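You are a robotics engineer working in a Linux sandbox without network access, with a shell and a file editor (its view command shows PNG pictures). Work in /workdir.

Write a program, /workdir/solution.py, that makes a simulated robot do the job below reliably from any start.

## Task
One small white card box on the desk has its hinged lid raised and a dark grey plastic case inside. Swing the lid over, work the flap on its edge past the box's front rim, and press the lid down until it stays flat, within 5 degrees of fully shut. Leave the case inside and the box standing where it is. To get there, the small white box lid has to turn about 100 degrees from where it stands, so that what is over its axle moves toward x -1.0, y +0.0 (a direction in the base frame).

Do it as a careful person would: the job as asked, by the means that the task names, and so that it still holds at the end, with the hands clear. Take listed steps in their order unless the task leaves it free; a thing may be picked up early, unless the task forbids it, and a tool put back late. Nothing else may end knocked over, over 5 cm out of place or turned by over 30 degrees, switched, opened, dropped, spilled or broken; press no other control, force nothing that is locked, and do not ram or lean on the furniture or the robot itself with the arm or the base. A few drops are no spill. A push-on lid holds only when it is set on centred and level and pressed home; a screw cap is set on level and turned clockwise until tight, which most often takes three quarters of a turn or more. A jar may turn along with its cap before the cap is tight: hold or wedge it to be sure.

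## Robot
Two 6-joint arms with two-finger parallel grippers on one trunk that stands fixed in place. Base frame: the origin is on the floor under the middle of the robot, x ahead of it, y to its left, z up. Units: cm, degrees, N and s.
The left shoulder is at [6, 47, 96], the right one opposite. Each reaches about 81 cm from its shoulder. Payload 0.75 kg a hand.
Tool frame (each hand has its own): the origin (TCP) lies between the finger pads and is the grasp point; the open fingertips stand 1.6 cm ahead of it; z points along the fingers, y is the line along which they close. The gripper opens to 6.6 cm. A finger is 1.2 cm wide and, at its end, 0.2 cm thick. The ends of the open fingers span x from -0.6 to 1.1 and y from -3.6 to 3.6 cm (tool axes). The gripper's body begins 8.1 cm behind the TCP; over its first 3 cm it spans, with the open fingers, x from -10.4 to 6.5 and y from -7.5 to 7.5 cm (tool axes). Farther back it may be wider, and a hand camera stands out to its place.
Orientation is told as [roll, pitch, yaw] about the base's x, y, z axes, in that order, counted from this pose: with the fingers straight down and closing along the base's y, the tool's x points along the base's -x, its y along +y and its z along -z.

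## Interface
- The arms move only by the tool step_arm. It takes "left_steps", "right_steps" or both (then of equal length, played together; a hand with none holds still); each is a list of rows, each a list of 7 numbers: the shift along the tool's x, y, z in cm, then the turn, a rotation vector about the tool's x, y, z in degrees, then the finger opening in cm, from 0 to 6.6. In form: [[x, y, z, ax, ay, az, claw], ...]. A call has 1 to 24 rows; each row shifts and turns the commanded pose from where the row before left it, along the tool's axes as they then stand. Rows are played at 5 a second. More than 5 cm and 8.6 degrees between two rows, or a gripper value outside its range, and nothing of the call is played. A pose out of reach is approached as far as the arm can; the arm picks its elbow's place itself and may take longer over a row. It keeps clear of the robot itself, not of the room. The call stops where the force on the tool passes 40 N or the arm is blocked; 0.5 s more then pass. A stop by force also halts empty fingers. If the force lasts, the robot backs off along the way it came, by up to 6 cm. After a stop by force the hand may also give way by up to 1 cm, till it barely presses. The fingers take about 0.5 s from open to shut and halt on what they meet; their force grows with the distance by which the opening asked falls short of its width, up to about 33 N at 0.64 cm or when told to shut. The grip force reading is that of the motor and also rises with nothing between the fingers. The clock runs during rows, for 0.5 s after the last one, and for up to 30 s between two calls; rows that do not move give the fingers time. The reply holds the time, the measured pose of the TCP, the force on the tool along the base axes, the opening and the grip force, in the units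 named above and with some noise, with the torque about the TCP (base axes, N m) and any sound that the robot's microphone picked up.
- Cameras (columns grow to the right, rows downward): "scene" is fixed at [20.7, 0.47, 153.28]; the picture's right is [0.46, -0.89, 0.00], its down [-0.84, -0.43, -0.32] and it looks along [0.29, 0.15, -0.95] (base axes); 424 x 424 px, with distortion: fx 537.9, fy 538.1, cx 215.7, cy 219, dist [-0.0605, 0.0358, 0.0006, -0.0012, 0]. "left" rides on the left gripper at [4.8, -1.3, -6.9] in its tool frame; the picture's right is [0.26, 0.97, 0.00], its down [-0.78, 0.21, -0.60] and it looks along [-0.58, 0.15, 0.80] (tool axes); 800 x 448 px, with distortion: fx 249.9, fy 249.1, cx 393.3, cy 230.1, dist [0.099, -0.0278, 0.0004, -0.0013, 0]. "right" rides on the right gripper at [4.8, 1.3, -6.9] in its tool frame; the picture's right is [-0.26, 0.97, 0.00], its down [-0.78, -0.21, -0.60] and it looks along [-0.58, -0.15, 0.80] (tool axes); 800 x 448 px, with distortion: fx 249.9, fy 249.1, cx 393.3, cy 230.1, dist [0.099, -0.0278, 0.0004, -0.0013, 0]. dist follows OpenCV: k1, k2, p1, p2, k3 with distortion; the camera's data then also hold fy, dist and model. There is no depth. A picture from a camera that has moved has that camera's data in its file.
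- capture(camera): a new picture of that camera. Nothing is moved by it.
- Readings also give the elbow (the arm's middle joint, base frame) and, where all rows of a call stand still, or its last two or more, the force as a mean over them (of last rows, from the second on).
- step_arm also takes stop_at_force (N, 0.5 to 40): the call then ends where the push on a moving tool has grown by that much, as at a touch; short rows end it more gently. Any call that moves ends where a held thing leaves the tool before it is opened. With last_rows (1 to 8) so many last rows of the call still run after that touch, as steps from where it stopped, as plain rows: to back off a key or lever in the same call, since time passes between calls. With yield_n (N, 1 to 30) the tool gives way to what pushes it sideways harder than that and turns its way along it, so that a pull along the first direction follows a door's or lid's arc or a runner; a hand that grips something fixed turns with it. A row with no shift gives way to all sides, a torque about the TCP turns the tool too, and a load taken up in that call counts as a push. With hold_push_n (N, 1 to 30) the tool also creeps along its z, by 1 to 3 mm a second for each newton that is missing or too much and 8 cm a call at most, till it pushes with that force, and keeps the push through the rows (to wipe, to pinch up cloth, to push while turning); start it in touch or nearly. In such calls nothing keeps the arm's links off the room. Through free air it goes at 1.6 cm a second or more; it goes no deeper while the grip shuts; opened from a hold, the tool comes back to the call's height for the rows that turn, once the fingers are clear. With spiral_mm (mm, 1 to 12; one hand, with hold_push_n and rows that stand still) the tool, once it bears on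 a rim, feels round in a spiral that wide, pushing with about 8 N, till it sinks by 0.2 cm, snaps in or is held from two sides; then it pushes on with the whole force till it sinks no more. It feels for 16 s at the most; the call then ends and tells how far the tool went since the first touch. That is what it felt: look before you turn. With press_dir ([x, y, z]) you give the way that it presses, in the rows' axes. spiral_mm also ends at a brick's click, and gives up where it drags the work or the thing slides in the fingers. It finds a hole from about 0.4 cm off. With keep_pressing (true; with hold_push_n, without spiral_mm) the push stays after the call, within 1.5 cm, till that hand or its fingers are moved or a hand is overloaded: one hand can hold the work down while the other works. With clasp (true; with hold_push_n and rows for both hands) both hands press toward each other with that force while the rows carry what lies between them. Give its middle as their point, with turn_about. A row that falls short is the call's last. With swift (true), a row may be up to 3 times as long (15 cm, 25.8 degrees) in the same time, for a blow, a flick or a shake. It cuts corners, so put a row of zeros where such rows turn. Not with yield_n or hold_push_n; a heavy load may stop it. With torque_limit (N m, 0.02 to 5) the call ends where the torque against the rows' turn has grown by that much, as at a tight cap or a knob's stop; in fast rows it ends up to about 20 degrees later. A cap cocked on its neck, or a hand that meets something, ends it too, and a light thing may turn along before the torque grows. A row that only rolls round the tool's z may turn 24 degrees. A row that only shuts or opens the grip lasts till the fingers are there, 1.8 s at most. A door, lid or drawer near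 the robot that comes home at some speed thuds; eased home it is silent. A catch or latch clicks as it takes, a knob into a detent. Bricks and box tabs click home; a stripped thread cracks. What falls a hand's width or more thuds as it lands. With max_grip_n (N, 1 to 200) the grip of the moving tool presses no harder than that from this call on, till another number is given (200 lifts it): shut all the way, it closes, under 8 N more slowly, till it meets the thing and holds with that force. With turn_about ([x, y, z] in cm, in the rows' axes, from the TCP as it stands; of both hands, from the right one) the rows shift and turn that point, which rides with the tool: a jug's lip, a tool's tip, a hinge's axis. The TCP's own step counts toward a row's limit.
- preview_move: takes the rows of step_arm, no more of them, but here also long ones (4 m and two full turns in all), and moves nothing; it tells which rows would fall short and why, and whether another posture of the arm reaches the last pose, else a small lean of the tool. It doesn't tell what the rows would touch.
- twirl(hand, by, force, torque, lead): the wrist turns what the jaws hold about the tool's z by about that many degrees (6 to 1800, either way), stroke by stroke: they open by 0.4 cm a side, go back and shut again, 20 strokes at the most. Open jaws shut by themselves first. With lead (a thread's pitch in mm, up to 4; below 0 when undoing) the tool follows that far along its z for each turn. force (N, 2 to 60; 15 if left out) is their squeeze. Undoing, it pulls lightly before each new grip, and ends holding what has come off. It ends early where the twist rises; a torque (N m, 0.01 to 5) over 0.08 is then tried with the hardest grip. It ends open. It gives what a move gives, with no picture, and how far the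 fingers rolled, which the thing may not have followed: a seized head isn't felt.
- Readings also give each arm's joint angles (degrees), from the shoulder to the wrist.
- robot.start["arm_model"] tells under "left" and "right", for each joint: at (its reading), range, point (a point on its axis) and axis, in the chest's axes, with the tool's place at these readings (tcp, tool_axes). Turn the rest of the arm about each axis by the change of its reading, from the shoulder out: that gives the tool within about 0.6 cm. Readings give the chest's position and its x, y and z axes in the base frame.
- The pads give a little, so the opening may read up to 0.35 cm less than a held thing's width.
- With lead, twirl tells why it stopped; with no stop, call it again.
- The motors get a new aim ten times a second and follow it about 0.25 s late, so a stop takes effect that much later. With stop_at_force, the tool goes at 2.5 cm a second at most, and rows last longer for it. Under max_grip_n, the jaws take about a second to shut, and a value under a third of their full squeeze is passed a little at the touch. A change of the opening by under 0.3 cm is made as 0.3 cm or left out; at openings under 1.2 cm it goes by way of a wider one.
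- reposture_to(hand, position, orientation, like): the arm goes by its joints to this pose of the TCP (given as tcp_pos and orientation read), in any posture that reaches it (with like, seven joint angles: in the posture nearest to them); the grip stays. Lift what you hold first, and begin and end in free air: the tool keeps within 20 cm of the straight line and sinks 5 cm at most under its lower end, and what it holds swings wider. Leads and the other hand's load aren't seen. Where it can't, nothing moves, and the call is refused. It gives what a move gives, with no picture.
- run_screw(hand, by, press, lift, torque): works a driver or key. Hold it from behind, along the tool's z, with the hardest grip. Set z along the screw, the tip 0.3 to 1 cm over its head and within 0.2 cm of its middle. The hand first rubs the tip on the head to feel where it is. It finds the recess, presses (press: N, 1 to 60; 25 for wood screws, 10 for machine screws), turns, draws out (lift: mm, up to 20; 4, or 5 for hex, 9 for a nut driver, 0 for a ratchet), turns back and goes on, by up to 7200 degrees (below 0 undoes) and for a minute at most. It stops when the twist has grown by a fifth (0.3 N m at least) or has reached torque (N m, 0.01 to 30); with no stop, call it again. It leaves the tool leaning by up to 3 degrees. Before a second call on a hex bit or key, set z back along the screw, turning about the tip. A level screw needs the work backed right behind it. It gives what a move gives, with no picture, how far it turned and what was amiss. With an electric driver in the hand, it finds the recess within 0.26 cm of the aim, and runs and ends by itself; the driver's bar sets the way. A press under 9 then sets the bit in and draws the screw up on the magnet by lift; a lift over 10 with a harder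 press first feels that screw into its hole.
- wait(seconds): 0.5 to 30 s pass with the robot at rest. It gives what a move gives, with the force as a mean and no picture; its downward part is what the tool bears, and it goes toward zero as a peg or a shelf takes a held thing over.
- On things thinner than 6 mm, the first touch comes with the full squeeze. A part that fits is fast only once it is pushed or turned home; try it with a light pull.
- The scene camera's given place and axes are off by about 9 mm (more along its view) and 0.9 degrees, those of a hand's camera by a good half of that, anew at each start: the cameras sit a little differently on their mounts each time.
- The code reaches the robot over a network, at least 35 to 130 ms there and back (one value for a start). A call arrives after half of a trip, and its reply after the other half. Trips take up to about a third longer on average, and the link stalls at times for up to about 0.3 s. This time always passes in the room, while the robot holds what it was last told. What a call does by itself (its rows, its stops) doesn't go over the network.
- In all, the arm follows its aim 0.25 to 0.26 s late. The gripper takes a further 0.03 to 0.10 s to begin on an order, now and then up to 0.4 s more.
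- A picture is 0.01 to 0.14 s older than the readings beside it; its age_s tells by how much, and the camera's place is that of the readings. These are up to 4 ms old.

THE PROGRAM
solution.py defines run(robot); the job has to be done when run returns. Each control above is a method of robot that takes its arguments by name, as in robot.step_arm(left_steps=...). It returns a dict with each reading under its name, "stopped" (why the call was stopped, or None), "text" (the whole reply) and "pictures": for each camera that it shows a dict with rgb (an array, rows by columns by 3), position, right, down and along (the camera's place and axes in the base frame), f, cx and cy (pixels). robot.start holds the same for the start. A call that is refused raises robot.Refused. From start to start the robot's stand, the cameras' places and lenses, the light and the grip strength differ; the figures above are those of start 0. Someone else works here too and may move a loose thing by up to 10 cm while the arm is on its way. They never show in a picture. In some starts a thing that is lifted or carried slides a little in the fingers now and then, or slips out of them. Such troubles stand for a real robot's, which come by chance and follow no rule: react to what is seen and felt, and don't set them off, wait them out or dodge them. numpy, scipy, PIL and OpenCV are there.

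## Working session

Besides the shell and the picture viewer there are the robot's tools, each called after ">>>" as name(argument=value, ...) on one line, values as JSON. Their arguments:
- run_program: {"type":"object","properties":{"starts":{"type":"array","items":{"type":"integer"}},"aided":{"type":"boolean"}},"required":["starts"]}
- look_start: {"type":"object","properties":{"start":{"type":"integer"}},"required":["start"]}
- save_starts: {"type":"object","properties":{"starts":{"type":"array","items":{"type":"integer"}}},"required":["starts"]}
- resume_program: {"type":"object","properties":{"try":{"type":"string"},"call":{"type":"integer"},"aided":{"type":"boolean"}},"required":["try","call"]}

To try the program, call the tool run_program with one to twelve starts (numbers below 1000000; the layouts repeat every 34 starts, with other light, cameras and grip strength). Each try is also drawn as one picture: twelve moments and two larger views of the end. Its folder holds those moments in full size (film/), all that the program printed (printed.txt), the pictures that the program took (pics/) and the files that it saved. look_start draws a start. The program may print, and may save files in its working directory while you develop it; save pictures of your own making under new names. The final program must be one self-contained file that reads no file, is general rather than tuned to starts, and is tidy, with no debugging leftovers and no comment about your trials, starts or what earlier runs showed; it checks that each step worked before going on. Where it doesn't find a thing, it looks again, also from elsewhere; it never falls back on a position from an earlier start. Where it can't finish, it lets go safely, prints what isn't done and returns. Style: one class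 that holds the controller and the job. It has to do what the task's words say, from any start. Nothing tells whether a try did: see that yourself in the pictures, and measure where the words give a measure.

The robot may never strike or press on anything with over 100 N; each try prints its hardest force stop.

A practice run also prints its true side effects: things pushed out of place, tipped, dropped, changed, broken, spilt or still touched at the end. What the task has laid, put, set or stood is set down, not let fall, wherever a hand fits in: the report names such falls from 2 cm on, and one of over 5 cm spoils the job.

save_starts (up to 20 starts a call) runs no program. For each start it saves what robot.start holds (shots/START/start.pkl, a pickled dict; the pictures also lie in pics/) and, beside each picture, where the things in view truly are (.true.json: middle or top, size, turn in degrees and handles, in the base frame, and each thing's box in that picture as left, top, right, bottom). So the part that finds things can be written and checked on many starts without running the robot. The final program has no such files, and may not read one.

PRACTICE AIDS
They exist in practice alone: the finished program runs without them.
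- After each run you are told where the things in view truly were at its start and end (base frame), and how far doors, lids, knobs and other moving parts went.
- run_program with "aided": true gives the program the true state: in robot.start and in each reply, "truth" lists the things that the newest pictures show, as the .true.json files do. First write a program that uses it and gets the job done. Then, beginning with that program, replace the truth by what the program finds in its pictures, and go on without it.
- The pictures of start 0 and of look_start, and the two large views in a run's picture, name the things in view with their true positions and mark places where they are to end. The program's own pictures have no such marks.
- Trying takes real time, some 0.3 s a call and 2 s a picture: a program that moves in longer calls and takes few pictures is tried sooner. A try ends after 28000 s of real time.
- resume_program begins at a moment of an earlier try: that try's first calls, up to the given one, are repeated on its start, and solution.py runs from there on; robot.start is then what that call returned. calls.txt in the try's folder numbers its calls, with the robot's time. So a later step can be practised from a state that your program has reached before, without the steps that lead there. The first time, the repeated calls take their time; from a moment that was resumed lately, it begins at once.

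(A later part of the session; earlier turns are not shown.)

```bash
cd /workdir; ls; ls dev; cat dev/mk.sh; cat dev/s1.py
```

```text
__pycache__
dev
pics
runs
shots
solution.py
start0
c1.py
ctl.py
dbg.py
dv.py
e1.py
e2.py
e3.py
e4.py
e5.py
e6.py
e7.py
e8.py
f1.py
f2.py
f3.py
f4.py
fl.py
j1.py
j2.py
k1.py
kin.py
lg.py
lib0.py
mk.sh
mont.py
plot.py
q1.py
r1.py
r2.py
r3.py
r4.py
r5.py
r6.py
rp.py
rp2.py
s1.py
s1_a.py
s1_b.py
s1_c.py
s1_d.py
s2.py
s2_b.py
s2_c.py
s2_d.py
s2_e.py
s2_f.py
s2_old.py
show.py
t1.py
t2.py
t3.py
tl.sh
v1.py
v2.py
vis.py
x1.py
x2.py
x3.py
x4.py
x5.py
x6.py
#!/bin/bash
cd /workdir/dev; cat "$@" > /workdir/solution.py; python3 -m py_compile /workdir/solution.py
"""Shut the small white card box: swing the lid over, tuck its flap in, press it flat.

The arms' readings are too coarse for a flap of one centimetre, so each hand steers by its own
camera, which sees both its fingertips and the edges of the box. The box is lighter than the
flap is stiff, so the left hand backs it while the right hand folds the flap.

Lengths are in cm, angles in degrees. The box frame has its origin under the middle of the box,
x toward the hinge, y to the left and z up.
"""
import contextlib
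import itertools
from types import SimpleNamespace

import cv2
import numpy as np
from scipy.spatial.transform import Rotation

HALF = np.array([3.1, 4.6, 1.292])      # half sizes of the tray
RIM = 2 * HALF[2]
CARD = 0.1                              # thickness of the card
HINGE = np.array([3.13, 0.0, 2.652])
LID_LENGTH = 6.2
FOLD = (5.886, -0.066)                  # the flap's fold, along the lid and above it
FLAP_LENGTH, FLAP_HALF = 1.08, 4.14
RAISED, RIM_LID = 100.0, 10.0           # the lid when raised, and when the folded flap meets the rim
FLAT_LID = 1.2                          # the lid gets this low only with the flap inside
SPLAYED, TUCKED = 36.6, -3.0            # the flap's lean out of square when free, and when inside
SPLAY_RANGE = (-20.0, 40.0)
OPEN = 6.6
DESK_COLOUR = np.array([250.0, 230, 198])

# Points of a finger in tool axes, y counted outward from its pad.
TIP = np.array([0.33, 0.0, 1.5])
CORNER = np.array([0.82, 0.0, 1.5])     # the tip's corner on the camera's side
FINGER_EDGES = np.array([[[0.68, 0, 1.5], [-0.02, 0, 1.5]],
                         [[-0.21, 0.01, 1.36], [-1.34, 0.31, -2.0]],
                         [[0.84, 0.24, 1.41], [1.46, 1.39, -1.5]]])
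FINGER_HULLS = (np.array([[0.82, 0, 1.5], [0.82, 0.2, 1.5], [-0.16, 0, 1.5], [-2.6, 0.63, -5.6],
                          [1.9, 0, -3.5], [1.85, 2.1, -3.3], [0, 2.4, -5.8]]),
                np.array([[1.8, 0.1, -3.1], [1.8, 2.4, -3.1], [2.5, 0.1, -4.4], [2.5, 2.7, -4.4],
                          [2.5, 0.1, -6.2], [2.5, 2.7, -6.2], [0, 2.4, -5.8], [0, 0.1, -5.8]]))


# ---------------------------------------------------------------- geometry

def turn(vector):
    return Rotation.from_rotvec(np.asarray(vector, float), degrees=True).as_matrix()


def turn_vector(matrix):
    return Rotation.from_matrix(matrix).as_rotvec(degrees=True)


def heading(matrix):
    return np.degrees(np.arctan2(matrix[1, 0] - matrix[0, 1], matrix[0, 0] + matrix[1, 1]))


def aim(yaw, dip, roll=0.0):
    """Tool axes for fingers that point along yaw and dip under the level; unrolled, the camera is below."""
    return turn([0, 0, yaw]) @ turn([0, 90 + dip, 0]) @ turn([0, 0, roll])


def on_lid(lid, along, above=0.0, y=0.0):
    """The point that lies so far from the hinge along the lid and so far above it."""
    return HINGE + turn([0, lid, 0]) @ [-along, y, above]


def on_flap(lid, splay, down, out=0.0, y=0.0):
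    """The point that lies so far down the flap from its fold and so far out from it."""
    return on_lid(lid, *FOLD, y) + turn([0, lid + splay, 0]) @ [-out, 0, -down]


# ---------------------------------------------------------------- pictures

def camera_axes(pic):
    return Rotation.from_matrix(np.c_[pic["right"], pic["down"], pic["along"]]).as_matrix()


def project(pic, points):
    """Pixels of points given in the camera's axes."""
    z = np.maximum(points[..., 2], 1e-3)
    x, y = points[..., 0] / z, points[..., 1] / z
    r2 = np.minimum(x * x + y * y, 3.5)
    k1, k2, p1, p2, k3 = pic["dist"]
    gain = 1 + r2 * (k1 + r2 * (k2 + r2 * k3))
    return np.stack([pic["cx"] + pic["f"] * (x * gain + 2 * p1 * x * y + p2 * (r2 + 2 * x * x)),
                     pic["cy"] + pic["fy"] * (y * gain + p1 * (r2 + 2 * y * y) + 2 * p2 * x * y)], -1)


def blurred(pic, sigma):
    """The picture, smoothed, with its brightness and colour cast evened out by the desk's colour."""
    colours = pic["rgb"][::4, ::4].reshape(-1, 3)
    light = colours[colours.sum(1) >= 0.8 * np.percentile(colours.sum(1), 92)]
    gain = DESK_COLOUR / np.maximum(np.median(light, axis=0), 30)
    return cv2.GaussianBlur((pic["rgb"] * gain).astype(np.float32), (0, 0), sigma)


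def sample(image, pixels):
    flat = np.clip(pixels, -9, 9999).reshape(-1, pixels.shape[-2], 2).astype(np.float32)
    return cv2.remap(image, flat, None, cv2.INTER_LINEAR).reshape(*pixels.shape[:-1], -1)


def clear_view(pic):
    view = np.zeros(pic["rgb"].shape[:2], np.float32)
    view[5:-5, 5:-5] = 1
    return view


def coolness(colour):
    return (colour[..., 2] - colour[..., 0]) / (colour[..., 2] + colour[..., 0] + 20)


def finger_step(inner, outer):
    """How much a pair of colours looks like a dark finger before a lighter ground, 0 to 1."""
    a, b = inner.mean(-1), outer.mean(-1)
    return np.clip(4 * (b - a) / (b + a + 40) - 0.3, 0, 1) * np.clip((b - 80) / 40, 0, 1) * (a < 150)


def card_step(inner, outer):
    """How much a pair of colours looks like white card before a darker or warmer ground, 0 to 1."""
    a, b = inner.mean(-1), outer.mean(-1)
    step = np.hypot(8 * np.maximum(coolness(inner) - coolness(outer), 0),
                    6 * np.maximum(a - b, 0) / (a + b + 40))
    return np.tanh(step) * np.clip((a - 50) / 50, 0, 1) * np.clip((coolness(inner) + 0.14) / 0.08, 0, 1)


def edge_normals(see, points, along, outward):
    """Pixels of edge points, and the edges' outward normals in the picture."""
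    pixels = see(points)
    normals = (see(points + 0.01 * along) - pixels)[:, ::-1] * [-1, 1]
    normals /= np.linalg.norm(normals, axis=1, keepdims=True) + 1e-12
    side = (normals * (see(points + 0.01 * outward) - pixels)).sum(1, keepdims=True)
    return pixels, normals * np.sign(side)


def nearest_edges(image, pixels, normals, reach, step):
    """Where the picture's edges cross the normals, and how strong they are."""
    offsets = np.arange(-reach - 2, reach + 2.01, 0.5)
    across, along = pixels[:, None] + offsets[None, :, None] * normals[:, None], normals[:, None, ::-1] * [-1, 1]
    colours = np.mean([sample(image, across + k * along) for k in (-2, 0, 2)], axis=0)
    slope = np.linalg.norm(colours[:, 5:-3] - colours[:, 3:-5], axis=-1)
    offsets = offsets[4:-4]
    peak = np.zeros(slope.shape, bool)
    peak[:, 1:-1] = (slope[:, 1:-1] >= slope[:, :-2]) & (slope[:, 1:-1] > slope[:, 2:])
    strength = step(colours[:, :-8], colours[:, 8:]) * np.tanh(slope / 12) * peak
    best = np.clip((strength * np.exp(-(offsets / reach) ** 2)).argmax(1), 1, len(offsets) - 2)
    rows = np.arange(len(pixels))
    a, b, c = slope[rows, best - 1], slope[rows, best], slope[rows, best + 1]
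    found = offsets[best] + 0.5 * np.clip(0.5 * (a - c) / np.minimum(a - 2 * b + c, -1e-6), -1, 1)
    return pixels + found[:, None] * normals, strength[rows, best]


def adjust(model, x, prior, spread, targets, normals, weights, scale):
    """Robust least squares: the parameters that bring the model's pixels onto the edges, and the misses."""
    def misses(x):
        return ((model(x) - targets) * normals).sum(1)

    for _ in range(3):
        miss = misses(x)
        jac = np.stack([(misses(x + 1e-3 * e) - miss) / 1e-3 for e in np.eye(len(x))], 1)
        w = weights / (1 + (miss / scale) ** 2) ** 2 / scale ** 2
        x = x - np.linalg.solve(jac.T @ (jac * w[:, None]) + np.diag(spread ** -2.0),
                                jac.T @ (w * miss) + (x - prior) / spread ** 2)
    return x, misses(x)


# ---------------------------------------------------------------- the fingers in their camera

def finger_point(point, side, width):
    return point * [1, side, 1] + [0, side * width / 2, 0]


def fit_fingers(pic, eye, axes, width):
    """The camera's place and axes in the tool frame, from the open fingers' outline; None if it is unclear."""
    points, along, outward, labels = [], [], [], []
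    for label, (side, (k, count)) in enumerate(itertools.product((-1, 1), enumerate((8, 20, 20)))):
        ends = finger_point(FINGER_EDGES[k], side, width)
        points.append(np.linspace(*ends, count))
        along.append(np.tile(ends[1] - ends[0], (count, 1)))
        outward.append(points[-1] - finger_point(np.array([0.3, 0.2, -1.0]), side, width))
        labels += [label] * count
    points, along, outward = np.vstack(points), np.vstack(along), np.vstack(outward)

    def see(x, p=points):
        return project(pic, (p - eye - x[:3]) @ turn(x[3:]) @ axes)

    x, spread = np.zeros(6), np.full(6, 0.5)
    normals = edge_normals(lambda p: see(x, p), points, along, outward)[1]
    shifts = np.array(list(itertools.product(np.arange(-1.4, 1.41, 0.14), repeat=3)))
    pixels, image = project(pic, (points - eye - shifts[:, None]) @ axes), blurred(pic, 1.5)
    score = finger_step(sample(image, pixels - 3 * normals), sample(image, pixels + 3 * normals))
    x[:3] = shifts[score.sum(1).argmax()]
    image = blurred(pic, 0.7)
    for reach in (8, 6, 4, 3):
        pixels, normals = edge_normals(lambda p: see(x, p), points, along, outward)
        targets, strength = nearest_edges(image, pixels, normals, reach, finger_step)
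        x, miss = adjust(see, x, np.zeros(6), spread, targets, normals, 3 * strength, reach / 3)
    hits = np.bincount(labels, (np.abs(miss) < 1) & (strength > 0.2)).reshape(2, 3)
    fit_fingers.dbg = hits
    if (hits < [4, 6, 10]).any():
        return None
    return eye + x[:3], turn(x[3:]) @ axes


def view_past_fingers(pic, eye, axes, width):
    view = clear_view(pic)
    for side, hull in itertools.product((-1, 1), FINGER_HULLS):
        corners = (finger_point(hull, side, width) - eye) @ axes
        points = np.vstack([np.linspace(a, b, 12) for a, b in itertools.combinations(corners, 2)])
        outline = project(pic, points[points[:, 2] > 0.35 * np.linalg.norm(points, axis=1)])
        cv2.fillConvexPoly(view, cv2.convexHull(outline.round().astype(np.int32)), 0)
    return cv2.erode(view, np.ones((7, 7), np.uint8))


# ---------------------------------------------------------------- the box in a camera

def box_parts(lid, splay):
    """Middle, axes and half sizes of the tray, the lid and the flap."""
    return [(np.array([0, 0, HALF[2]]), np.eye(3), HALF),
            (on_lid(lid, LID_LENGTH / 2), turn([0, lid, 0]), np.array([LID_LENGTH / 2, HALF[1], 0.06])),
            (on_flap(lid, splay, FLAP_LENGTH / 2), turn([0, lid + splay, 0]),
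             np.array([0.06, FLAP_HALF, FLAP_LENGTH / 2]))]


def ray_entry(part, eye, points):
    """At what share of the way to each point the line of sight enters a part, and across which axis."""
    middle, axes, half = part
    origin, ray = (eye - middle) @ axes, (points - eye) @ axes + 1e-9
    first, second = (-half - origin) / ray, (half - origin) / ray
    near = np.minimum(first, second)
    hit = (near.max(1) < np.maximum(first, second).min(1)) & (near.max(1) > 0)
    return np.where(hit, near.max(1), np.inf), near.argmax(1)


def box_edges(eye, lid, splay):
    """Points on the edges at which the eye sees card before something else."""
    parts, found = box_parts(lid, splay), []
    for index, (middle, axes, half) in enumerate(parts):
        local_eye = (eye - middle) @ axes
        if index == 0:      # The back wall lies in shadow, so the card seems to end before it.
            local_eye[0] = min(local_eye[0], half[0] - CARD)
        for k, sign_a, sign_b in itertools.product(range(3), (-1, 1), (-1, 1)):
            a, b, count = (k + 1) % 3, (k + 2) % 3, int(2 * half[k] / 0.22)
            if count < 2:
                continue
            local = np.zeros((count, 3))
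            local[:, k] = ((np.arange(count) + 0.5) / count * 2 - 1) * half[k]
            local[:, a], local[:, b] = sign_a * half[a], sign_b * half[b]
            # A rim stands out against the dark inside, unless the wall's inner face shows.
            rim = (index == 0 and k != 2 and local[0, 2] > 0 and local_eye[2] > half[2]
                   and half[1 - k] - local_eye[1 - k] * np.sign(local[0, 1 - k]) < 0.3 * (local_eye[2] - half[2]))
            outline = (sign_a * local_eye[a] > half[a]) != (sign_b * local_eye[b] > half[b])
            at_hinge = k == 1 and local[0, 0] > 0 and (lid > 45 if index == 1 else index == 0 and local[0, 2] > 0)
            if at_hinge or not (rim or outline):
                continue
            away = local @ axes.T
            if rim:
                away = np.zeros((count, 3))
                away[:, 1 - k] = -np.sign(local[0, 1 - k])
                local = local + CARD * away
            points = middle + local @ axes.T
            outward = np.cross(axes[:, k], points - eye)
            outward *= (np.sign((outward * away).sum(1)) / np.linalg.norm(outward, axis=1))[:, None]
            shown = np.ones(count, bool)
            for other in {0, 1, 2} - {index}:
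                shown &= ray_entry(parts[other], eye, points)[0] > 1 - 0.12 / np.linalg.norm(eye - middle)
                beside, face = ray_entry(parts[other], eye, points + 0.1 * outward)
                shown &= np.isinf(beside) | ((other == 0) & (face == 2))
            found.append(np.c_[np.full(count, index), local, np.tile(axes[:, k], (count, 1)), outward][shown])
    found = np.vstack(found)
    return SimpleNamespace(part=found[:, 0].astype(int), local=found[:, 1:4], along=found[:, 4:7],
                           outward=found[:, 7:])


def edge_points(edges, lid, splay):
    middles, axes, _ = (np.array(v)[edges.part] for v in zip(*box_parts(lid, splay)))
    return middles + np.einsum("nij,nj->ni", axes, edges.local)


def fit_box(pic, view, guesses, spread, search):
    """Lay the box's edges on a picture.

    Each guess is (eye, axes, lid, splay), with the camera in the box frame; the one that suits
    best when shifted by up to `search` pixels is refined. `spread` is the doubt in the box's
    shift, its turn, the lid and the splay.
    """
    gap = 2.5 + search / 35
    steps = np.arange(-int(search / gap * 1.3), int(search / gap * 1.3) + 1) * gap / 1.3
    shifts = np.array(list(itertools.product(steps, steps)))
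    image, best = blurred(pic, gap / 2), (-np.inf,)
    for guess in guesses:
        eye, axes, lid, splay = guess
        edges = box_edges(eye, lid, splay)
        pixels, normals = edge_normals(lambda p: project(pic, (p - eye) @ axes),
                                       edge_points(edges, lid, splay), edges.along, edges.outward)
        tried, across = pixels[::2] + shifts[:, None], gap * normals[::2]
        score = card_step(sample(image, tried - across), sample(image, tried + across)) - 0.3
        score = (score * sample(view, tried)[..., 0]).sum(1) - 2 * (shifts ** 2).sum(1) / search ** 2
        if score.max() > best[0]:
            best = score.max(), guess, edges, pixels + shifts[score.argmax()], normals
    _, (eye, axes, lid, splay), edges, targets, normals = best

    def camera(x):
        return turn(x[3:6]) @ eye + x[:3], turn(x[3:6]) @ axes

    def see(x, points=None):
        place, frame = camera(x)
        return project(pic, ((edge_points(edges, x[6], x[7]) if points is None else points) - place) @ frame)

    prior, spread = np.r_[np.zeros(6), lid, splay], np.array(spread, float)
    x = adjust(see, prior, prior, spread * np.r_[np.ones(6), 0.01, 0.01], targets, normals,
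               sample(view, targets)[:, 0] * 100 + 1, 60.0)[0]
    image = blurred(pic, 0.7)
    for reach in (10, 8, 6, 5, 4, 3):
        edges = box_edges(camera(x)[0], x[6], x[7])
        pixels, normals = edge_normals(lambda p: see(x, p), edge_points(edges, x[6], x[7]),
                                       edges.along, edges.outward)
        targets, strength = nearest_edges(image, pixels, normals, reach, card_step)
        shown = sample(view, pixels)[:, 0] * sample(view, targets)[:, 0] > 0.5
        x, miss = adjust(see, x, prior, spread, targets, normals, strength * shown, reach / 3)
        x[7] = np.clip(x[7], *SPLAY_RANGE)
    hit = (np.abs(miss) < 1) & (strength > 0.2) & shown
    place, frame = camera(x)
    return SimpleNamespace(eye=place, axes=frame, lid=x[6], splay=x[7], hits=np.bincount(edges.part, hit, 3),
                           share=hit.sum() / max(shown.sum(), 1), score=3 * hit.sum() - shown.sum(),
                           shown=np.bincount(edges.part, shown, 3), dbg=(pixels, shown, hit))  # DBG


def seek_box(pic, view, eye, axes, states):
    """The best fit of the box when the camera's place is known only to some centimetres."""
    fits = []
    for scale in (0.88, 0.96, 1.04, 1.12):
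        guesses = [(eye * scale, turn(eye / np.linalg.norm(eye) * roll) @ axes, *state)
                   for roll in (-5, 0, 5) for state in states]
        fit = fit_box(pic, view, guesses, [3, 3, 3, 8, 8, 8, 4, 3], 80)
        fits.append(fit_box(pic, view, [(fit.eye, fit.axes, fit.lid, fit.splay)], [1, 1, 1, 4, 4, 4, 4, 3], 10))
    return max(fits, key=lambda fit: fit.score)


def open_trays(pic):
    """Place and heading, in the base frame, of each dark oblong that could be the open tray seen from above."""
    image, found = blurred(pic, 0.6), []
    matrix = np.array([[pic["f"], 0, pic["cx"]], [0, pic["fy"], pic["cy"]], [0, 0, 1]])
    for limit in (130, 105, 155, 80):
        dark = ((image.mean(-1) < limit) & (coolness(image) > -0.06)).astype(np.uint8)
        dark = cv2.morphologyEx(dark, cv2.MORPH_OPEN, np.ones((5, 5), np.uint8))
        for outline in cv2.findContours(dark, cv2.RETR_EXTERNAL, cv2.CHAIN_APPROX_NONE)[0]:
            if cv2.contourArea(outline) < 250:
                continue
            rays = cv2.undistortPoints(outline.astype(float), matrix, np.asarray(pic["dist"], float))[:, 0]
            rays = np.c_[rays, np.ones(len(rays))] @ camera_axes(pic).T
            if rays[:, 2].max() > -0.3:
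                continue
            flat = (rays[:, :2] / -rays[:, 2:]).astype(np.float32)
            middle, size, angle = cv2.minAreaRect(flat)
            yaw = (angle + (90 if size[0] > size[1] else 0) + 90) % 180 - 90
            drop = np.sqrt(8.6 * 5.5 / (size[0] * size[1]))
            place = pic["position"] + drop * np.r_[middle, -1] - [0, 0, RIM]
            if (1.25 < max(size) / min(size) < 2.1 and cv2.contourArea(flat) > 0.75 * size[0] * size[1]
                    and 20 < place[0] < 75 and abs(place[1]) < 40 and 50 < place[2] < 92
                    and all(np.linalg.norm(place[:2] - other[:2]) > 3 for other, _ in found)):
                found.append((place, yaw))
    return found
```

```bash
cd /workdir; cat dev/s2.py; cat dev/dbg.py; cat dev/x3.py
```

```text
# ---------------------------------------------------------------- the controller and the job

class BoxCloser:
    """Both arms, what they know of the box, and the job. A step that fails raises RuntimeError."""

    LOOKOUTS = np.array([[36.0, 28, 98], [38, 15, 98], [42, 22, 103]])     # of the left hand, in the base frame
    TUCK_WIDTH = 1.1
    TUCK_Y = 3.3                        # the flap is pushed nearly in line with the backing finger
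    TUCK_LID = 19.0
    LEARNING = np.array([0.3, 0.6, 0.3, 0, 0.3, 0])
    NAIL = finger_point(CORNER, 1, TUCK_WIDTH)      # the corner of the lower right finger that works the flap
    LIDS = (0, 4, 9, 14, 19, 25, 33, 42, 52, 63, 75, 87, 100, 112)

    def __init__(self, robot):
        self.robot, self.reading = robot, robot.start
        # The left fingers come from the left, the right ones from the front and one above the other.
        # A hand checks its camera at its perch, watches from its post, and must reach its far places.
        self.left = self.make_hand(
            "left", side=1, perch=np.array([1.0, 16, 12]), gaze=aim(-80, 66), post=np.array([-1.0, 10, 7]),
            far=[[6.8, 2.4, 7], [5, 3, 1.5]], stances=[aim(yaw, 48, 13) for yaw in (-96, -85, -72, -60)])
        self.right = self.make_hand(
            "right", side=-1, perch=np.array([-9.0, -3, 12]), gaze=aim(25, 66, -90), post=np.array([-8, -3.5, 6.5]),
            far=[[-1.8, 4, 2.5]], stances=[aim(yaw, dip, -90) for yaw, dip in ((35, 48), (43, 42), (50, 36))])
        self.place, self.yaw, self.lid, self.splay = None, 0.0, RAISED, SPLAYED

    # ------------------------------------------------------------ arms

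    def make_hand(self, name, **places):
        start = self.robot.start
        model, pic = start["arm_model"][name], start["pictures"][name]
        free = [i for i, (low, high) in enumerate(model["range"]) if high > low]
        chest, base = np.array(start["chest axes"]).T, np.array(start["chest position"])
        axes = np.array(model["axis"])[free] @ chest.T
        hand = SimpleNamespace(
            name=name, free=free, zero=np.array(model["at"])[free], limits=np.array(model["range"])[free],
            pivots=np.array(model["point"])[free] @ chest.T + base,
            pins=axes / np.linalg.norm(axes, axis=1, keepdims=True), tcp=chest @ model["tcp"] + base,
            tool=Rotation.from_matrix(chest @ np.array(model["tool_axes"]).T).as_matrix(),
            lag_up=np.array([-0.17, -0.55, -0.65, 0, 0.05, 0]), lag_down=np.array([0.1, 2.0, 0.35, 0, 0.45, 0]),
            sense=np.ones(6), width=OPEN, calibrated=False, stance=None,
            origin=np.zeros(3), frame=np.eye(3), skew=np.eye(3), **places)
        tcp, hand.attitude = hand.order = self.read_pose(hand)
        hand.goal = hand.order_joints = self.joints(hand)
        hand.eye, hand.camera = (pic["position"] - tcp) @ hand.attitude, hand.attitude.T @ camera_axes(pic)
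        return hand

    def read_pose(self, hand):
        angles = Rotation.from_euler("xyz", self.reading[hand.name + "_orientation"], degrees=True)
        return np.array(self.reading[hand.name + "_tcp_pos"], float), angles.as_matrix() @ np.diag([-1.0, 1, -1])

    def joints(self, hand):
        return self.inverse(hand, *self.read_pose(hand),
                            np.array(self.reading[hand.name + "_joint angles"])[hand.free])[0]

    @staticmethod
    def forward(hand, joints):
        """TCP, tool axes and Jacobian at the given joint angles."""
        spin, shift, pivots, pins = np.eye(3), np.zeros(3), [], []
        for pivot, pin, angle in zip(hand.pivots, hand.pins, joints - hand.zero):
            pivots.append(spin @ pivot + shift)
            pins.append(spin @ pin)
            step = turn(pins[-1] * angle)
            spin, shift = step @ spin, step @ (shift - pivots[-1]) + pivots[-1]
        tcp = spin @ hand.tcp + shift
        return tcp, spin @ hand.tool, np.vstack([np.radians(np.cross(pins, tcp - np.array(pivots))).T,
                                                 np.transpose(pins)])

    def inverse(self, hand, tcp, axes, joints):
        """The nearest joint angles for a pose, and whether they reach it."""
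        for _ in range(40):
            at, frame, jac = self.forward(hand, joints)
            error = np.r_[tcp - at, turn_vector(axes @ frame.T)]
            if np.abs(error).max() < 1e-3:
                break
            step = np.linalg.solve(jac.T @ jac + 1e-4 * np.eye(6), jac.T @ error)
            joints = np.clip(joints + step * min(1, 15 / np.abs(step).max()), *hand.limits.T)
        return joints, np.abs(error).max() < 0.05

    def plan(self, hand, joints, tips, attitude, pace):
        """Joint angles along each straight leg of the fingertips' way."""
        tcp, axes, _ = self.forward(hand, joints)
        tip, legs = tcp + axes @ TIP, []
        for goal in tips:
            twist = turn_vector(axes.T @ attitude)
            count = int(max(np.linalg.norm(goal - tip) / pace, np.linalg.norm(twist) / 6)) + 1
            legs.append([])
            for share in np.arange(1, count + 1) / count:
                frame = axes @ turn(twist * share)
                joints, reached = self.inverse(hand, tip + (goal - tip) * share - frame @ TIP, frame, joints)
                if not reached:
                    raise RuntimeError(f"the {hand.name} hand does not reach its place")
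                legs[-1].append(joints)
            tip, axes = goal, attitude
        return legs

    def travel(self, hand, tips, attitude, pace, touching=False):
        """Take the fingertips through places in the base frame, as the arm reads them, `pace` cm a row.

        Each joint trails its order by its friction, so the order leads by what was last seen of that,
        and the slack is taken up before a joint turns back. A move in touch keeps the push it has.
        """
        joints = start = hand.goal if touching else self.joints(hand)
        rows = []
        for leg in self.plan(hand, joints, tips, attitude, pace):
            for k, angles in enumerate(leg):
                turned = (leg[min(k + 3, len(leg) - 1)] - joints) * hand.sense < (-0.25 if touching else -0.1)
                hand.sense = np.where(turned, -hand.sense, hand.sense)
                lag = np.where(hand.sense > 0, hand.lag_up, hand.lag_down)
                if turned[1:3].any() and pace <= 1:
                    for _ in range(2):
                        rows += self.rows_to(hand, np.where(turned, joints - lag, hand.order_joints))
                moves = turned | ((angles - joints) * hand.sense > 0)
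                joints = np.where(moves, angles, joints)
                rows += self.rows_to(hand, np.where(moves, joints - lag, hand.order_joints))
        hand.attitude, hand.goal = attitude, joints
        for first in range(0, len(rows), 24):
            self.reading = self.robot.step_arm(**{hand.name + "_steps": rows[first:first + 24]})
            if self.reading["stopped"]:
                hand.order = self.read_pose(hand)
                hand.order_joints = hand.goal = self.joints(hand)
                raise RuntimeError(f"the {hand.name} arm was stopped ({self.reading['stopped']})")
        if not touching:
            seen = self.joints(hand) - hand.order_joints
            for lag, side in ((hand.lag_up, 1), (hand.lag_down, -1)):
                lag += ((hand.sense == side) & (joints != start)) * self.LEARNING * np.clip(seen - lag, -0.6, 0.6)

    def rows_to(self, hand, joints):
        """The rows that take a hand's order on to the pose of these joint angles."""
        (start, frame), (tcp, axes, _) = hand.order, self.forward(hand, joints)
        hand.order, hand.order_joints = (tcp, axes), joints
        twist = turn_vector(frame.T @ axes)
        count = int(max(np.linalg.norm(tcp - start) / 4.8, np.linalg.norm(twist) / 8.4)) + 1
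        return [np.r_[(tcp - start) @ frame @ turn(twist * k / count) / count, twist / count, hand.width].tolist()
                for k in range(count)]

    def where(self, hand, point=TIP):
        """A point of the hand, and the hand's axes, in the box frame."""
        tcp, axes = self.read_pose(hand)
        true_axes = hand.skew.T @ axes
        return (tcp + axes @ TIP - hand.origin) @ hand.frame + true_axes @ (point - TIP), true_axes

    def move(self, hand, *places, axes=None, point=TIP, pace=1.0, touching=False):
        """Take a point of the hand through places in the box frame."""
        attitude = hand.attitude if axes is None else hand.skew @ axes
        offset = hand.skew.T @ attitude @ (point - TIP)
        tips = [hand.origin + hand.frame @ (place - offset) for place in places]
        self.travel(hand, tips, attitude, pace, touching)

    def set_width(self, hand, width):
        hand.width = width
        self.reading = self.robot.step_arm(**{hand.name + "_steps": [[0.0] * 6 + [width]] * 2})

    def choose_stance(self, hand):
        """Settle on the first of a hand's stances in which it reaches its far places."""
        tips = [hand.origin + hand.frame @ place for place in hand.far]
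        for stance in hand.stances:
            with contextlib.suppress(RuntimeError):
                self.plan(hand, self.joints(hand), tips, hand.skew @ stance, 3)
                hand.stance = stance
                return
        raise RuntimeError(f"the box is out of the {hand.name} hand's reach")

    def withdraw(self, lookout):
        """Draw each hand back from the box along its fingers, take it to its side of a lookout, and open it."""
        for hand in (self.right, self.left):
            if self.place is not None and self.where(hand)[0][2] < 12:
                tcp, axes = self.read_pose(hand)
                self.travel(hand, [tcp + axes @ (TIP - [0, 0, 5])], axes, 1)
            self.travel(hand, [lookout * [1, hand.side, 1]], aim(0, 90), 3)
            if hand.width != OPEN:
                self.set_width(hand, OPEN)

    # ------------------------------------------------------------ looking

    def capture(self, camera):
        return self.robot.capture(camera=camera)["pictures"][camera]

    def find_box(self, camera):
        """Place the box roughly: by its open tray, or else near where it last was. Tells whether it was seen."""
        pic, fits = self.capture(camera), []
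        leads = [(place, [yaw], RAISED, 8) for place, yaw in open_trays(pic)]
        if self.place is not None and camera == "scene":
            leads.append((self.place, self.yaw + np.arange(-24, 25, 8), self.lid, 80))
        for place, yaws, lid, search in leads:
            guesses = [((pic["position"] - place) @ turn([0, 0, yaw]), turn([0, 0, -yaw]) @ camera_axes(pic),
                        lid, self.splay) for yaw in yaws]
            fit = fit_box(pic, clear_view(pic), guesses, [search / 4, search / 4, 4, 1, 1, 5, 8, 1], search)
            fits.append(fit_box(pic, clear_view(pic), [(fit.eye, fit.axes, fit.lid, fit.splay)],
                                [2, 2, 4, 1, 1, 5, 8, 1], 8))
        shares = [min(fit.share, fit.hits.sum() / max(2.2 * fit.lid, 120)) for fit in fits]
        if max(shares, default=0) < 0.6:
            return False
        best = fits[np.argmax(shares)]
        frame = camera_axes(pic) @ best.axes.T
        self.place, self.yaw = pic["position"] - frame @ best.eye, heading(frame)
        for hand in (self.left, self.right):
            hand.origin, hand.frame = self.place, turn([0, 0, self.yaw])
            hand.skew = hand.frame
        return True

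    def search(self):
        """Stand the hands aside and look for the box; if it does not show, look from other places."""
        for lookout in self.LOOKOUTS:
            self.withdraw(lookout)
            if any(self.find_box(camera) for camera in ("scene", "right", "left")):
                return
        if self.place is None:
            raise RuntimeError("the box was not found")

    def calibrate(self, hand):
        """Find how the camera sits to the open fingers. They stay dark while the desk passes behind them."""
        lightest = self.robot.start["pictures"][hand.name]["rgb"]
        for roll, shift in ((0, [0, 0, 0]), (25, [0, 3, 1]), (-25, [0, -2, 2]), (50, [2, 4, 2]), (-50, [2, 0, 3])):
            self.move(hand, hand.perch + shift, axes=hand.gaze @ turn([0, 0, roll]), pace=3)
            pic = self.capture(hand.name)
            lightest = np.maximum(lightest, pic["rgb"])
            mount = fit_fingers({**pic, "rgb": lightest}, hand.eye, hand.camera,
                                self.reading[hand.name + "_gripper_width"])
            if mount:
                (hand.eye, hand.camera), hand.calibrated = mount, True
                return
        raise RuntimeError(f"the {hand.name} camera does not show its fingertips clearly")

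    def sight(self, hand):
        """A hand's picture, the part of it that the fingers leave free, and the camera in the box frame."""
        pic, width = self.capture(hand.name), self.reading[hand.name + "_gripper_width"]
        eye, axes = self.where(hand, hand.eye)
        return pic, view_past_fingers(pic, hand.eye, hand.camera, width), eye, axes @ hand.camera

    def look(self, hand, lids=None, splays=None, afresh=False):
        """Measure where the hand is from the box, and how lid and flap stand.

        The fit starts from what is expected and is sought more widely if it comes out poor;
        `afresh`, it is sought widely at once, and if need be for any stand of the lid.
        """
        pic, view, eye, axes = self.sight(hand)
        states = list(itertools.product(lids or [self.lid], splays or [self.splay]))
        if afresh:
            fit, states = seek_box(pic, view, eye, axes, states), [(lid, self.splay) for lid in self.LIDS]
        else:
            fit = fit_box(pic, view, [(eye, axes, *state) for state in states], [0.4, 0.4, 0.4, 0.5, 0.5, 2, 3, 5], 16)
        if fit.share < 0.75:
            other = seek_box(pic, view, eye, axes, states)
            if other.score > fit.score + 20:
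                fit = other
        self.lastfit = fit  # DBG
        if fit.hits[0] < 20 or fit.share < 0.5:
            raise RuntimeError(f"the {hand.name} camera does not show the box where it was")
        true_axes = fit.axes @ hand.camera.T
        tcp, axes = self.read_pose(hand)
        hand.skew = axes @ true_axes.T
        hand.frame = turn([0, 0, np.clip(self.yaw, heading(hand.skew) - 7, heading(hand.skew) + 7)])
        hand.origin = tcp + axes @ TIP - hand.frame @ (fit.eye - true_axes @ (hand.eye - TIP))
        if hand is self.right:
            self.lid, self.splay = fit.lid, fit.splay

    # ------------------------------------------------------------ the job

    def take_posts(self):
        """Bring both hands up to the box and let each measure it."""
        for hand in (self.right, self.left):
            if not hand.calibrated:
                self.calibrate(hand)
        for hand in (self.right, self.left):
            hand.origin, hand.frame, hand.skew = self.right.origin, self.right.frame, self.right.frame
            self.choose_stance(hand)
            self.move(hand, hand.post + [0, 0, 5], axes=hand.stance, pace=2)
            self.look(hand, afresh=True)
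            self.choose_stance(hand)
            self.move(hand, hand.post, axes=hand.stance)

    def survey(self):
        """From the posts, find how the box, its lid and its flap stand."""
        self.look(self.right, afresh=True)
        self.look(self.left, afresh=True)
        loose = self.lid > RIM_LID + 1 or (self.lid > FLAT_LID and self.flap_sticks_out())
        self.splay = SPLAYED if loose else TUCKED

    def flap_sticks_out(self):
        """Look along the box's front with the left camera: a flap that is outside shows against the desk."""
        self.move(self.left, [-2.8, 18.5, 10], point=self.left.eye)
        pic, view, eye, axes = self.sight(self.left)
        inside, outside = (fit_box(pic, view, [(eye, axes, self.lid, splay)], [0.3, 0.3, 0.3, 0.5, 0.5, 2, 1, 1], 10)
                           for splay in (TUCKED, SPLAYED))
        print('[',*[(f.hits.astype(int).tolist(),f.shown.astype(int).tolist()) for f in (inside,outside)],']',end=' ')  # DBG
        return outside.hits.sum() > inside.hits.sum()

    def swing_lid(self):
        """Swing the lid over with the left fingertips, till the flap hangs a little above the rim."""
        hand, start = self.left, self.lid + 20
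        self.move(hand, on_lid(start, 5.2, 0.3, 8.5), point=CORNER, axes=hand.stance, pace=2)
        self.look(hand)
        self.move(hand, on_lid(start, 5.6, 0.3, 6.5), on_lid(start, 5.6, 0.3, 3), point=CORNER)
        arc = [on_lid(lid, 5.2, 0.3, 3) for lid in np.arange(35, max(start - 5, 36), 5)[::-1]]
        self.move(hand, *arc, point=CORNER, pace=0.5)
        self.look(self.right, self.LIDS)
        for _ in range(6):
            if self.lid < self.TUCK_LID + 2:
                self.move(hand, self.where(hand)[0] + [0, 0.8, 1.5])
                return
            goal = self.lid - 0.85 * (self.lid - self.TUCK_LID)
            self.move(hand, self.where(hand)[0] + on_lid(goal, 5.2) - on_lid(self.lid, 5.2), pace=0.25)
            self.look(self.right, list(np.arange(goal - 6, self.lid + 3, 3)))
        raise RuntimeError("the lid did not swing over")

    def back_box(self):
        """Ease the left fingertips against the box's back, at its left end, till the right camera sees it stir."""
        hand = self.left
        self.move(hand, [3.5, 7, 6.5], axes=hand.stance, pace=1.5)
        self.look(hand)
        self.move(hand, [4.5, 6, 1.9], [4.4, 3.6, 1.9])
        before = self.far_corner()
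        for x in np.arange(4.0, 3.0, -0.17):
            self.move(hand, [x, 3.6, 1.9], pace=0.15, touching=True)
            if (self.far_corner() - before)[0] < -0.06:
                return
        raise RuntimeError("the left fingers did not meet the box's back")

    def far_corner(self):
        """Where the right camera sees the box's rear left corner, in the base frame."""
        hand = self.right
        self.look(hand)
        tcp, axes = self.read_pose(hand)
        return tcp + axes @ TIP + hand.skew @ (HALF - self.where(hand)[0])

    def push_flap(self, lid, along, above, splays):
        """One short push with the lower right fingertip, and a look at what it did."""
        self.move(self.right, on_lid(lid, along, above, self.TUCK_Y), point=self.NAIL, pace=0.08, touching=True)
        self.look(self.right, [lid + change for change in (1.5, 0, -1.5, -3, -4.5)], splays)

    def tuck_flap(self):
        """Take the lid's edge between the right fingertips: the lower one folds the flap past square,
        the upper one keeps the lid from jumping up, and then brings it down with the flap behind the rim."""
        hand = self.right
        self.move(hand, [-5.5, 0.5, 5.5], point=self.NAIL, axes=hand.stance)
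        self.look(hand, [self.lid + change for change in (-4, -2, 0, 2)], [SPLAYED])
        lid = self.lid
        for along, y in ((7.6, -0.7), (6.7, -0.15)):
            self.move(hand, on_lid(lid, along, -0.45, self.TUCK_Y + y), point=self.NAIL, pace=0.5)
            self.look(hand)
        self.push_flap(lid, 6.05, -0.45, [15, 22, 29, 36])
        if lid < 15:
            for lid in np.linspace(lid, 17, 4):
                self.push_flap(lid, 5.85, -0.4, [6, 14, 22, 30])
        for along in np.arange(5.7, 5.2, -0.1):
            self.push_flap(18, along, -0.5, [-18, -10, -2, 6, 14])
            if self.splay < -12:
                break
        self.push_flap(13.5, 5.62, -0.5, [-18, -12, -6])
        self.move(hand, on_lid(8.5, 5.62, -0.5, self.TUCK_Y), on_lid(6.5, 5.75, -0.5, self.TUCK_Y),
                  point=self.NAIL, pace=0.08, touching=True)
        self.move(hand, [-3.05, self.TUCK_Y, 2.95], [-3.9, self.TUCK_Y - 0.4, 3.6], point=self.NAIL, pace=0.15,
                  touching=True)
        self.move(self.left, self.where(self.left)[0] + [0.5, 1, 1], [4.3, 8, 5], pace=1.5)

    def press_lid(self):
        """Ease the lid down with the right fingertip."""
        hand = self.right
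        self.move(hand, [-4, 1, 5], [-2.3, 0.5, 4.4], point=self.NAIL, axes=hand.stance)
        self.look(hand)
        self.move(hand, [-2.3, 0.5, 3.3], point=self.NAIL, pace=0.15, touching=True)
        for z in (3.05, 2.85, 2.7, 2.55):
            self.move(hand, [-2.3, 0.5, z], point=self.NAIL, pace=0.04, touching=True)
            self.look(hand, [0, 1.5, 3, 4.5])
            if self.lid < FLAT_LID:
                break
        self.move(hand, [-2.6, 0.4, 4.2], point=self.NAIL, pace=0.3)

    def return_to_posts(self):
        self.move(self.right, self.right.post, pace=1.5)
        self.move(self.left, self.left.post, pace=1.5)
        self.set_width(self.left, OPEN)

    def shut_box(self):
        self.search()
        self.take_posts()
        for attempt in itertools.count():
            self.survey()
            if self.lid < 2.2 and self.splay < 15:
                return
            if attempt == 5:
                raise RuntimeError("the lid does not stay shut with its flap inside")
            self.set_width(self.right, self.TUCK_WIDTH)
            if self.splay < 15:
                self.press_lid()
            else:
                self.set_width(self.left, 0.0)
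                if self.lid > self.TUCK_LID + 5:
                    self.swing_lid()
                self.back_box()
                self.tuck_flap()
            self.return_to_posts()

    def run(self):
        troubles = []
        while len(troubles) < 4:
            try:
                self.shut_box()
                self.withdraw(self.LOOKOUTS[0])
                print(f"The box is shut: its flap is inside and its lid {max(self.lid, 0):.1f} degrees from flat.")
                return
            except (RuntimeError, self.robot.Refused) as error:
                troubles.append(error)
                print(f"Drawing back: {error}.")
        with contextlib.suppress(RuntimeError, self.robot.Refused):
            self.withdraw(self.LOOKOUTS[0])
        print(f"Not done: the box is not known to be shut, as {troubles[-1]}.")


_fit_box=fit_box; CUR=[None]
def fit_box(*a):
    f=_fit_box(*a); self=CUR[0]; self.n+=1; f.n=self.n; f.args=a
    return f
class Dbg(BoxCloser):
    def __init__(self,robot): CUR[0]=self; super().__init__(robot)
    def keep(self,f):
        a=f.args; pickle.dump(({k:v for k,v in a[0].items()},a[1]>0.5,*a[2:],{k:v for k,v in self.T.items() if 'white' in k},self.cam,self.stage),open(f'fit_{f.n:03d}.pkl','wb'))
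    n=0; T={}; SAVE=True
    def capture(self,camera):
        d=self.robot.capture(camera=camera); self.T=things(d.get('truth')); self.cam=camera
        return d['pictures'][camera]
    def tell(self):
        T=self.T; b=T.get('small white box',{});l=T.get('small white box lid',{});f=T.get('small white box tuck flap',{})
        return f"TRUE {b.get('centre')} {b.get('yaw')} lid {l.get('now')} splay {-f.get('now',np.nan)}" if T else ''
    def out(self,*a):
        with open('log.txt','a') as f: print(*a,file=f)
    def find_box(self,camera):
        r=super().find_box(camera); self.out(camera,r,None if self.place is None else self.place.round(1),round(self.yaw,1),self.tell()); return r
    def look(self,hand,*a,**k):
        pt=self.NAIL if hand is self.right else TIP
        p0=self.where(hand,pt)[0]; n0=self.n; err=None
        try: super().look(hand,*a,**k)
        except RuntimeError as e: err=e
        r=err is None; f=self.lastfit; p=self.where(hand,pt)[0]; self.keep(f)
        d=(p-on_lid(f.lid,*FOLD,p[1]))@turn([0,f.lid+f.splay,0])
        self.out(f"  #{f.n} {hand.name[0]}",'ok ' if r else 'BAD',f"lid {f.lid:.1f} sp {f.splay:.0f}",f.hits.astype(int),f.shown.astype(int),'at',p.round(2),'d',(p-p0).round(2),'s %.2f o %.2f'%(-d[2],-d[0]) if abs(d[0])<1 and hand is self.right else '','skew',turn_vector(hand.skew).round(1),'fits',self.n-n0,self.tell())
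        if err: raise err
    def travel(self,hand,*a,**k):
        j0=self.joints(hand); up,dn=hand.lag_up.copy(),hand.lag_down.copy()
        r=super().travel(hand,*a,**k)
        with open('joints.jsonl','a') as f: print(json.dumps(dict(h=hand.name,t=self.reading['t'],j0=j0.tolist(),j=self.joints(hand).tolist(),o=hand.order_joints.tolist(),up=up.tolist(),dn=dn.tolist(),stage=self.stage)),file=f)
        return r
    def move(self,hand,*places,point=TIP,**k):
        r=super().move(hand,*places,point=point,**k)
        snd=[l for l in self.reading['text'].split('\n') if any(w in l.lower() for w in('sound','heard','click','micro'))]
        self.out(f"t={self.reading['t']:.1f} {hand.name[0]} ->",np.round(places[-1],2),'err',(self.where(hand,point)[0]-places[-1]).round(2),self.reading['stopped'] or '',snd or '',('L',self.where(self.left)[0].round(2)) if self.stage=='tuck_flap' else '')
        return r
    def choose_stance(self,hand):
        super().choose_stance(hand); k=[i for i,a in enumerate(hand.stances) if a is hand.stance][0]; self.out('stance',hand.name,k)
        if k: print(hand.name,'stance',k,end='; ')
    def far_corner(self):
        r=super().far_corner(); self.out('corner',r.round(3)); return r
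    stage=''
def _wrap(name):
    def f(self,*a,**k):
        self.stage=name; self.out('==',name); r=getattr(BoxCloser,name)(self,*a,**k)
        if name in('tuck_flap','survey','lift_lid','swing_lid'): print(name[:5],'' if r is None else r,f'{self.lid:.1f}/{self.splay:.0f}',self.T and '(%s/%s)'%(self.T.get('small white box lid',{}).get('now'),self.T.get('small white box tuck flap',{}).get('now')) or '',end='; ')
        return r
    setattr(Dbg,name,f)
for _n in 'search take_posts survey swing_lid back_box tuck_flap press_lid return_to_posts withdraw'.split(): _wrap(_n)

def run(robot):
    Dbg(robot).run()
```

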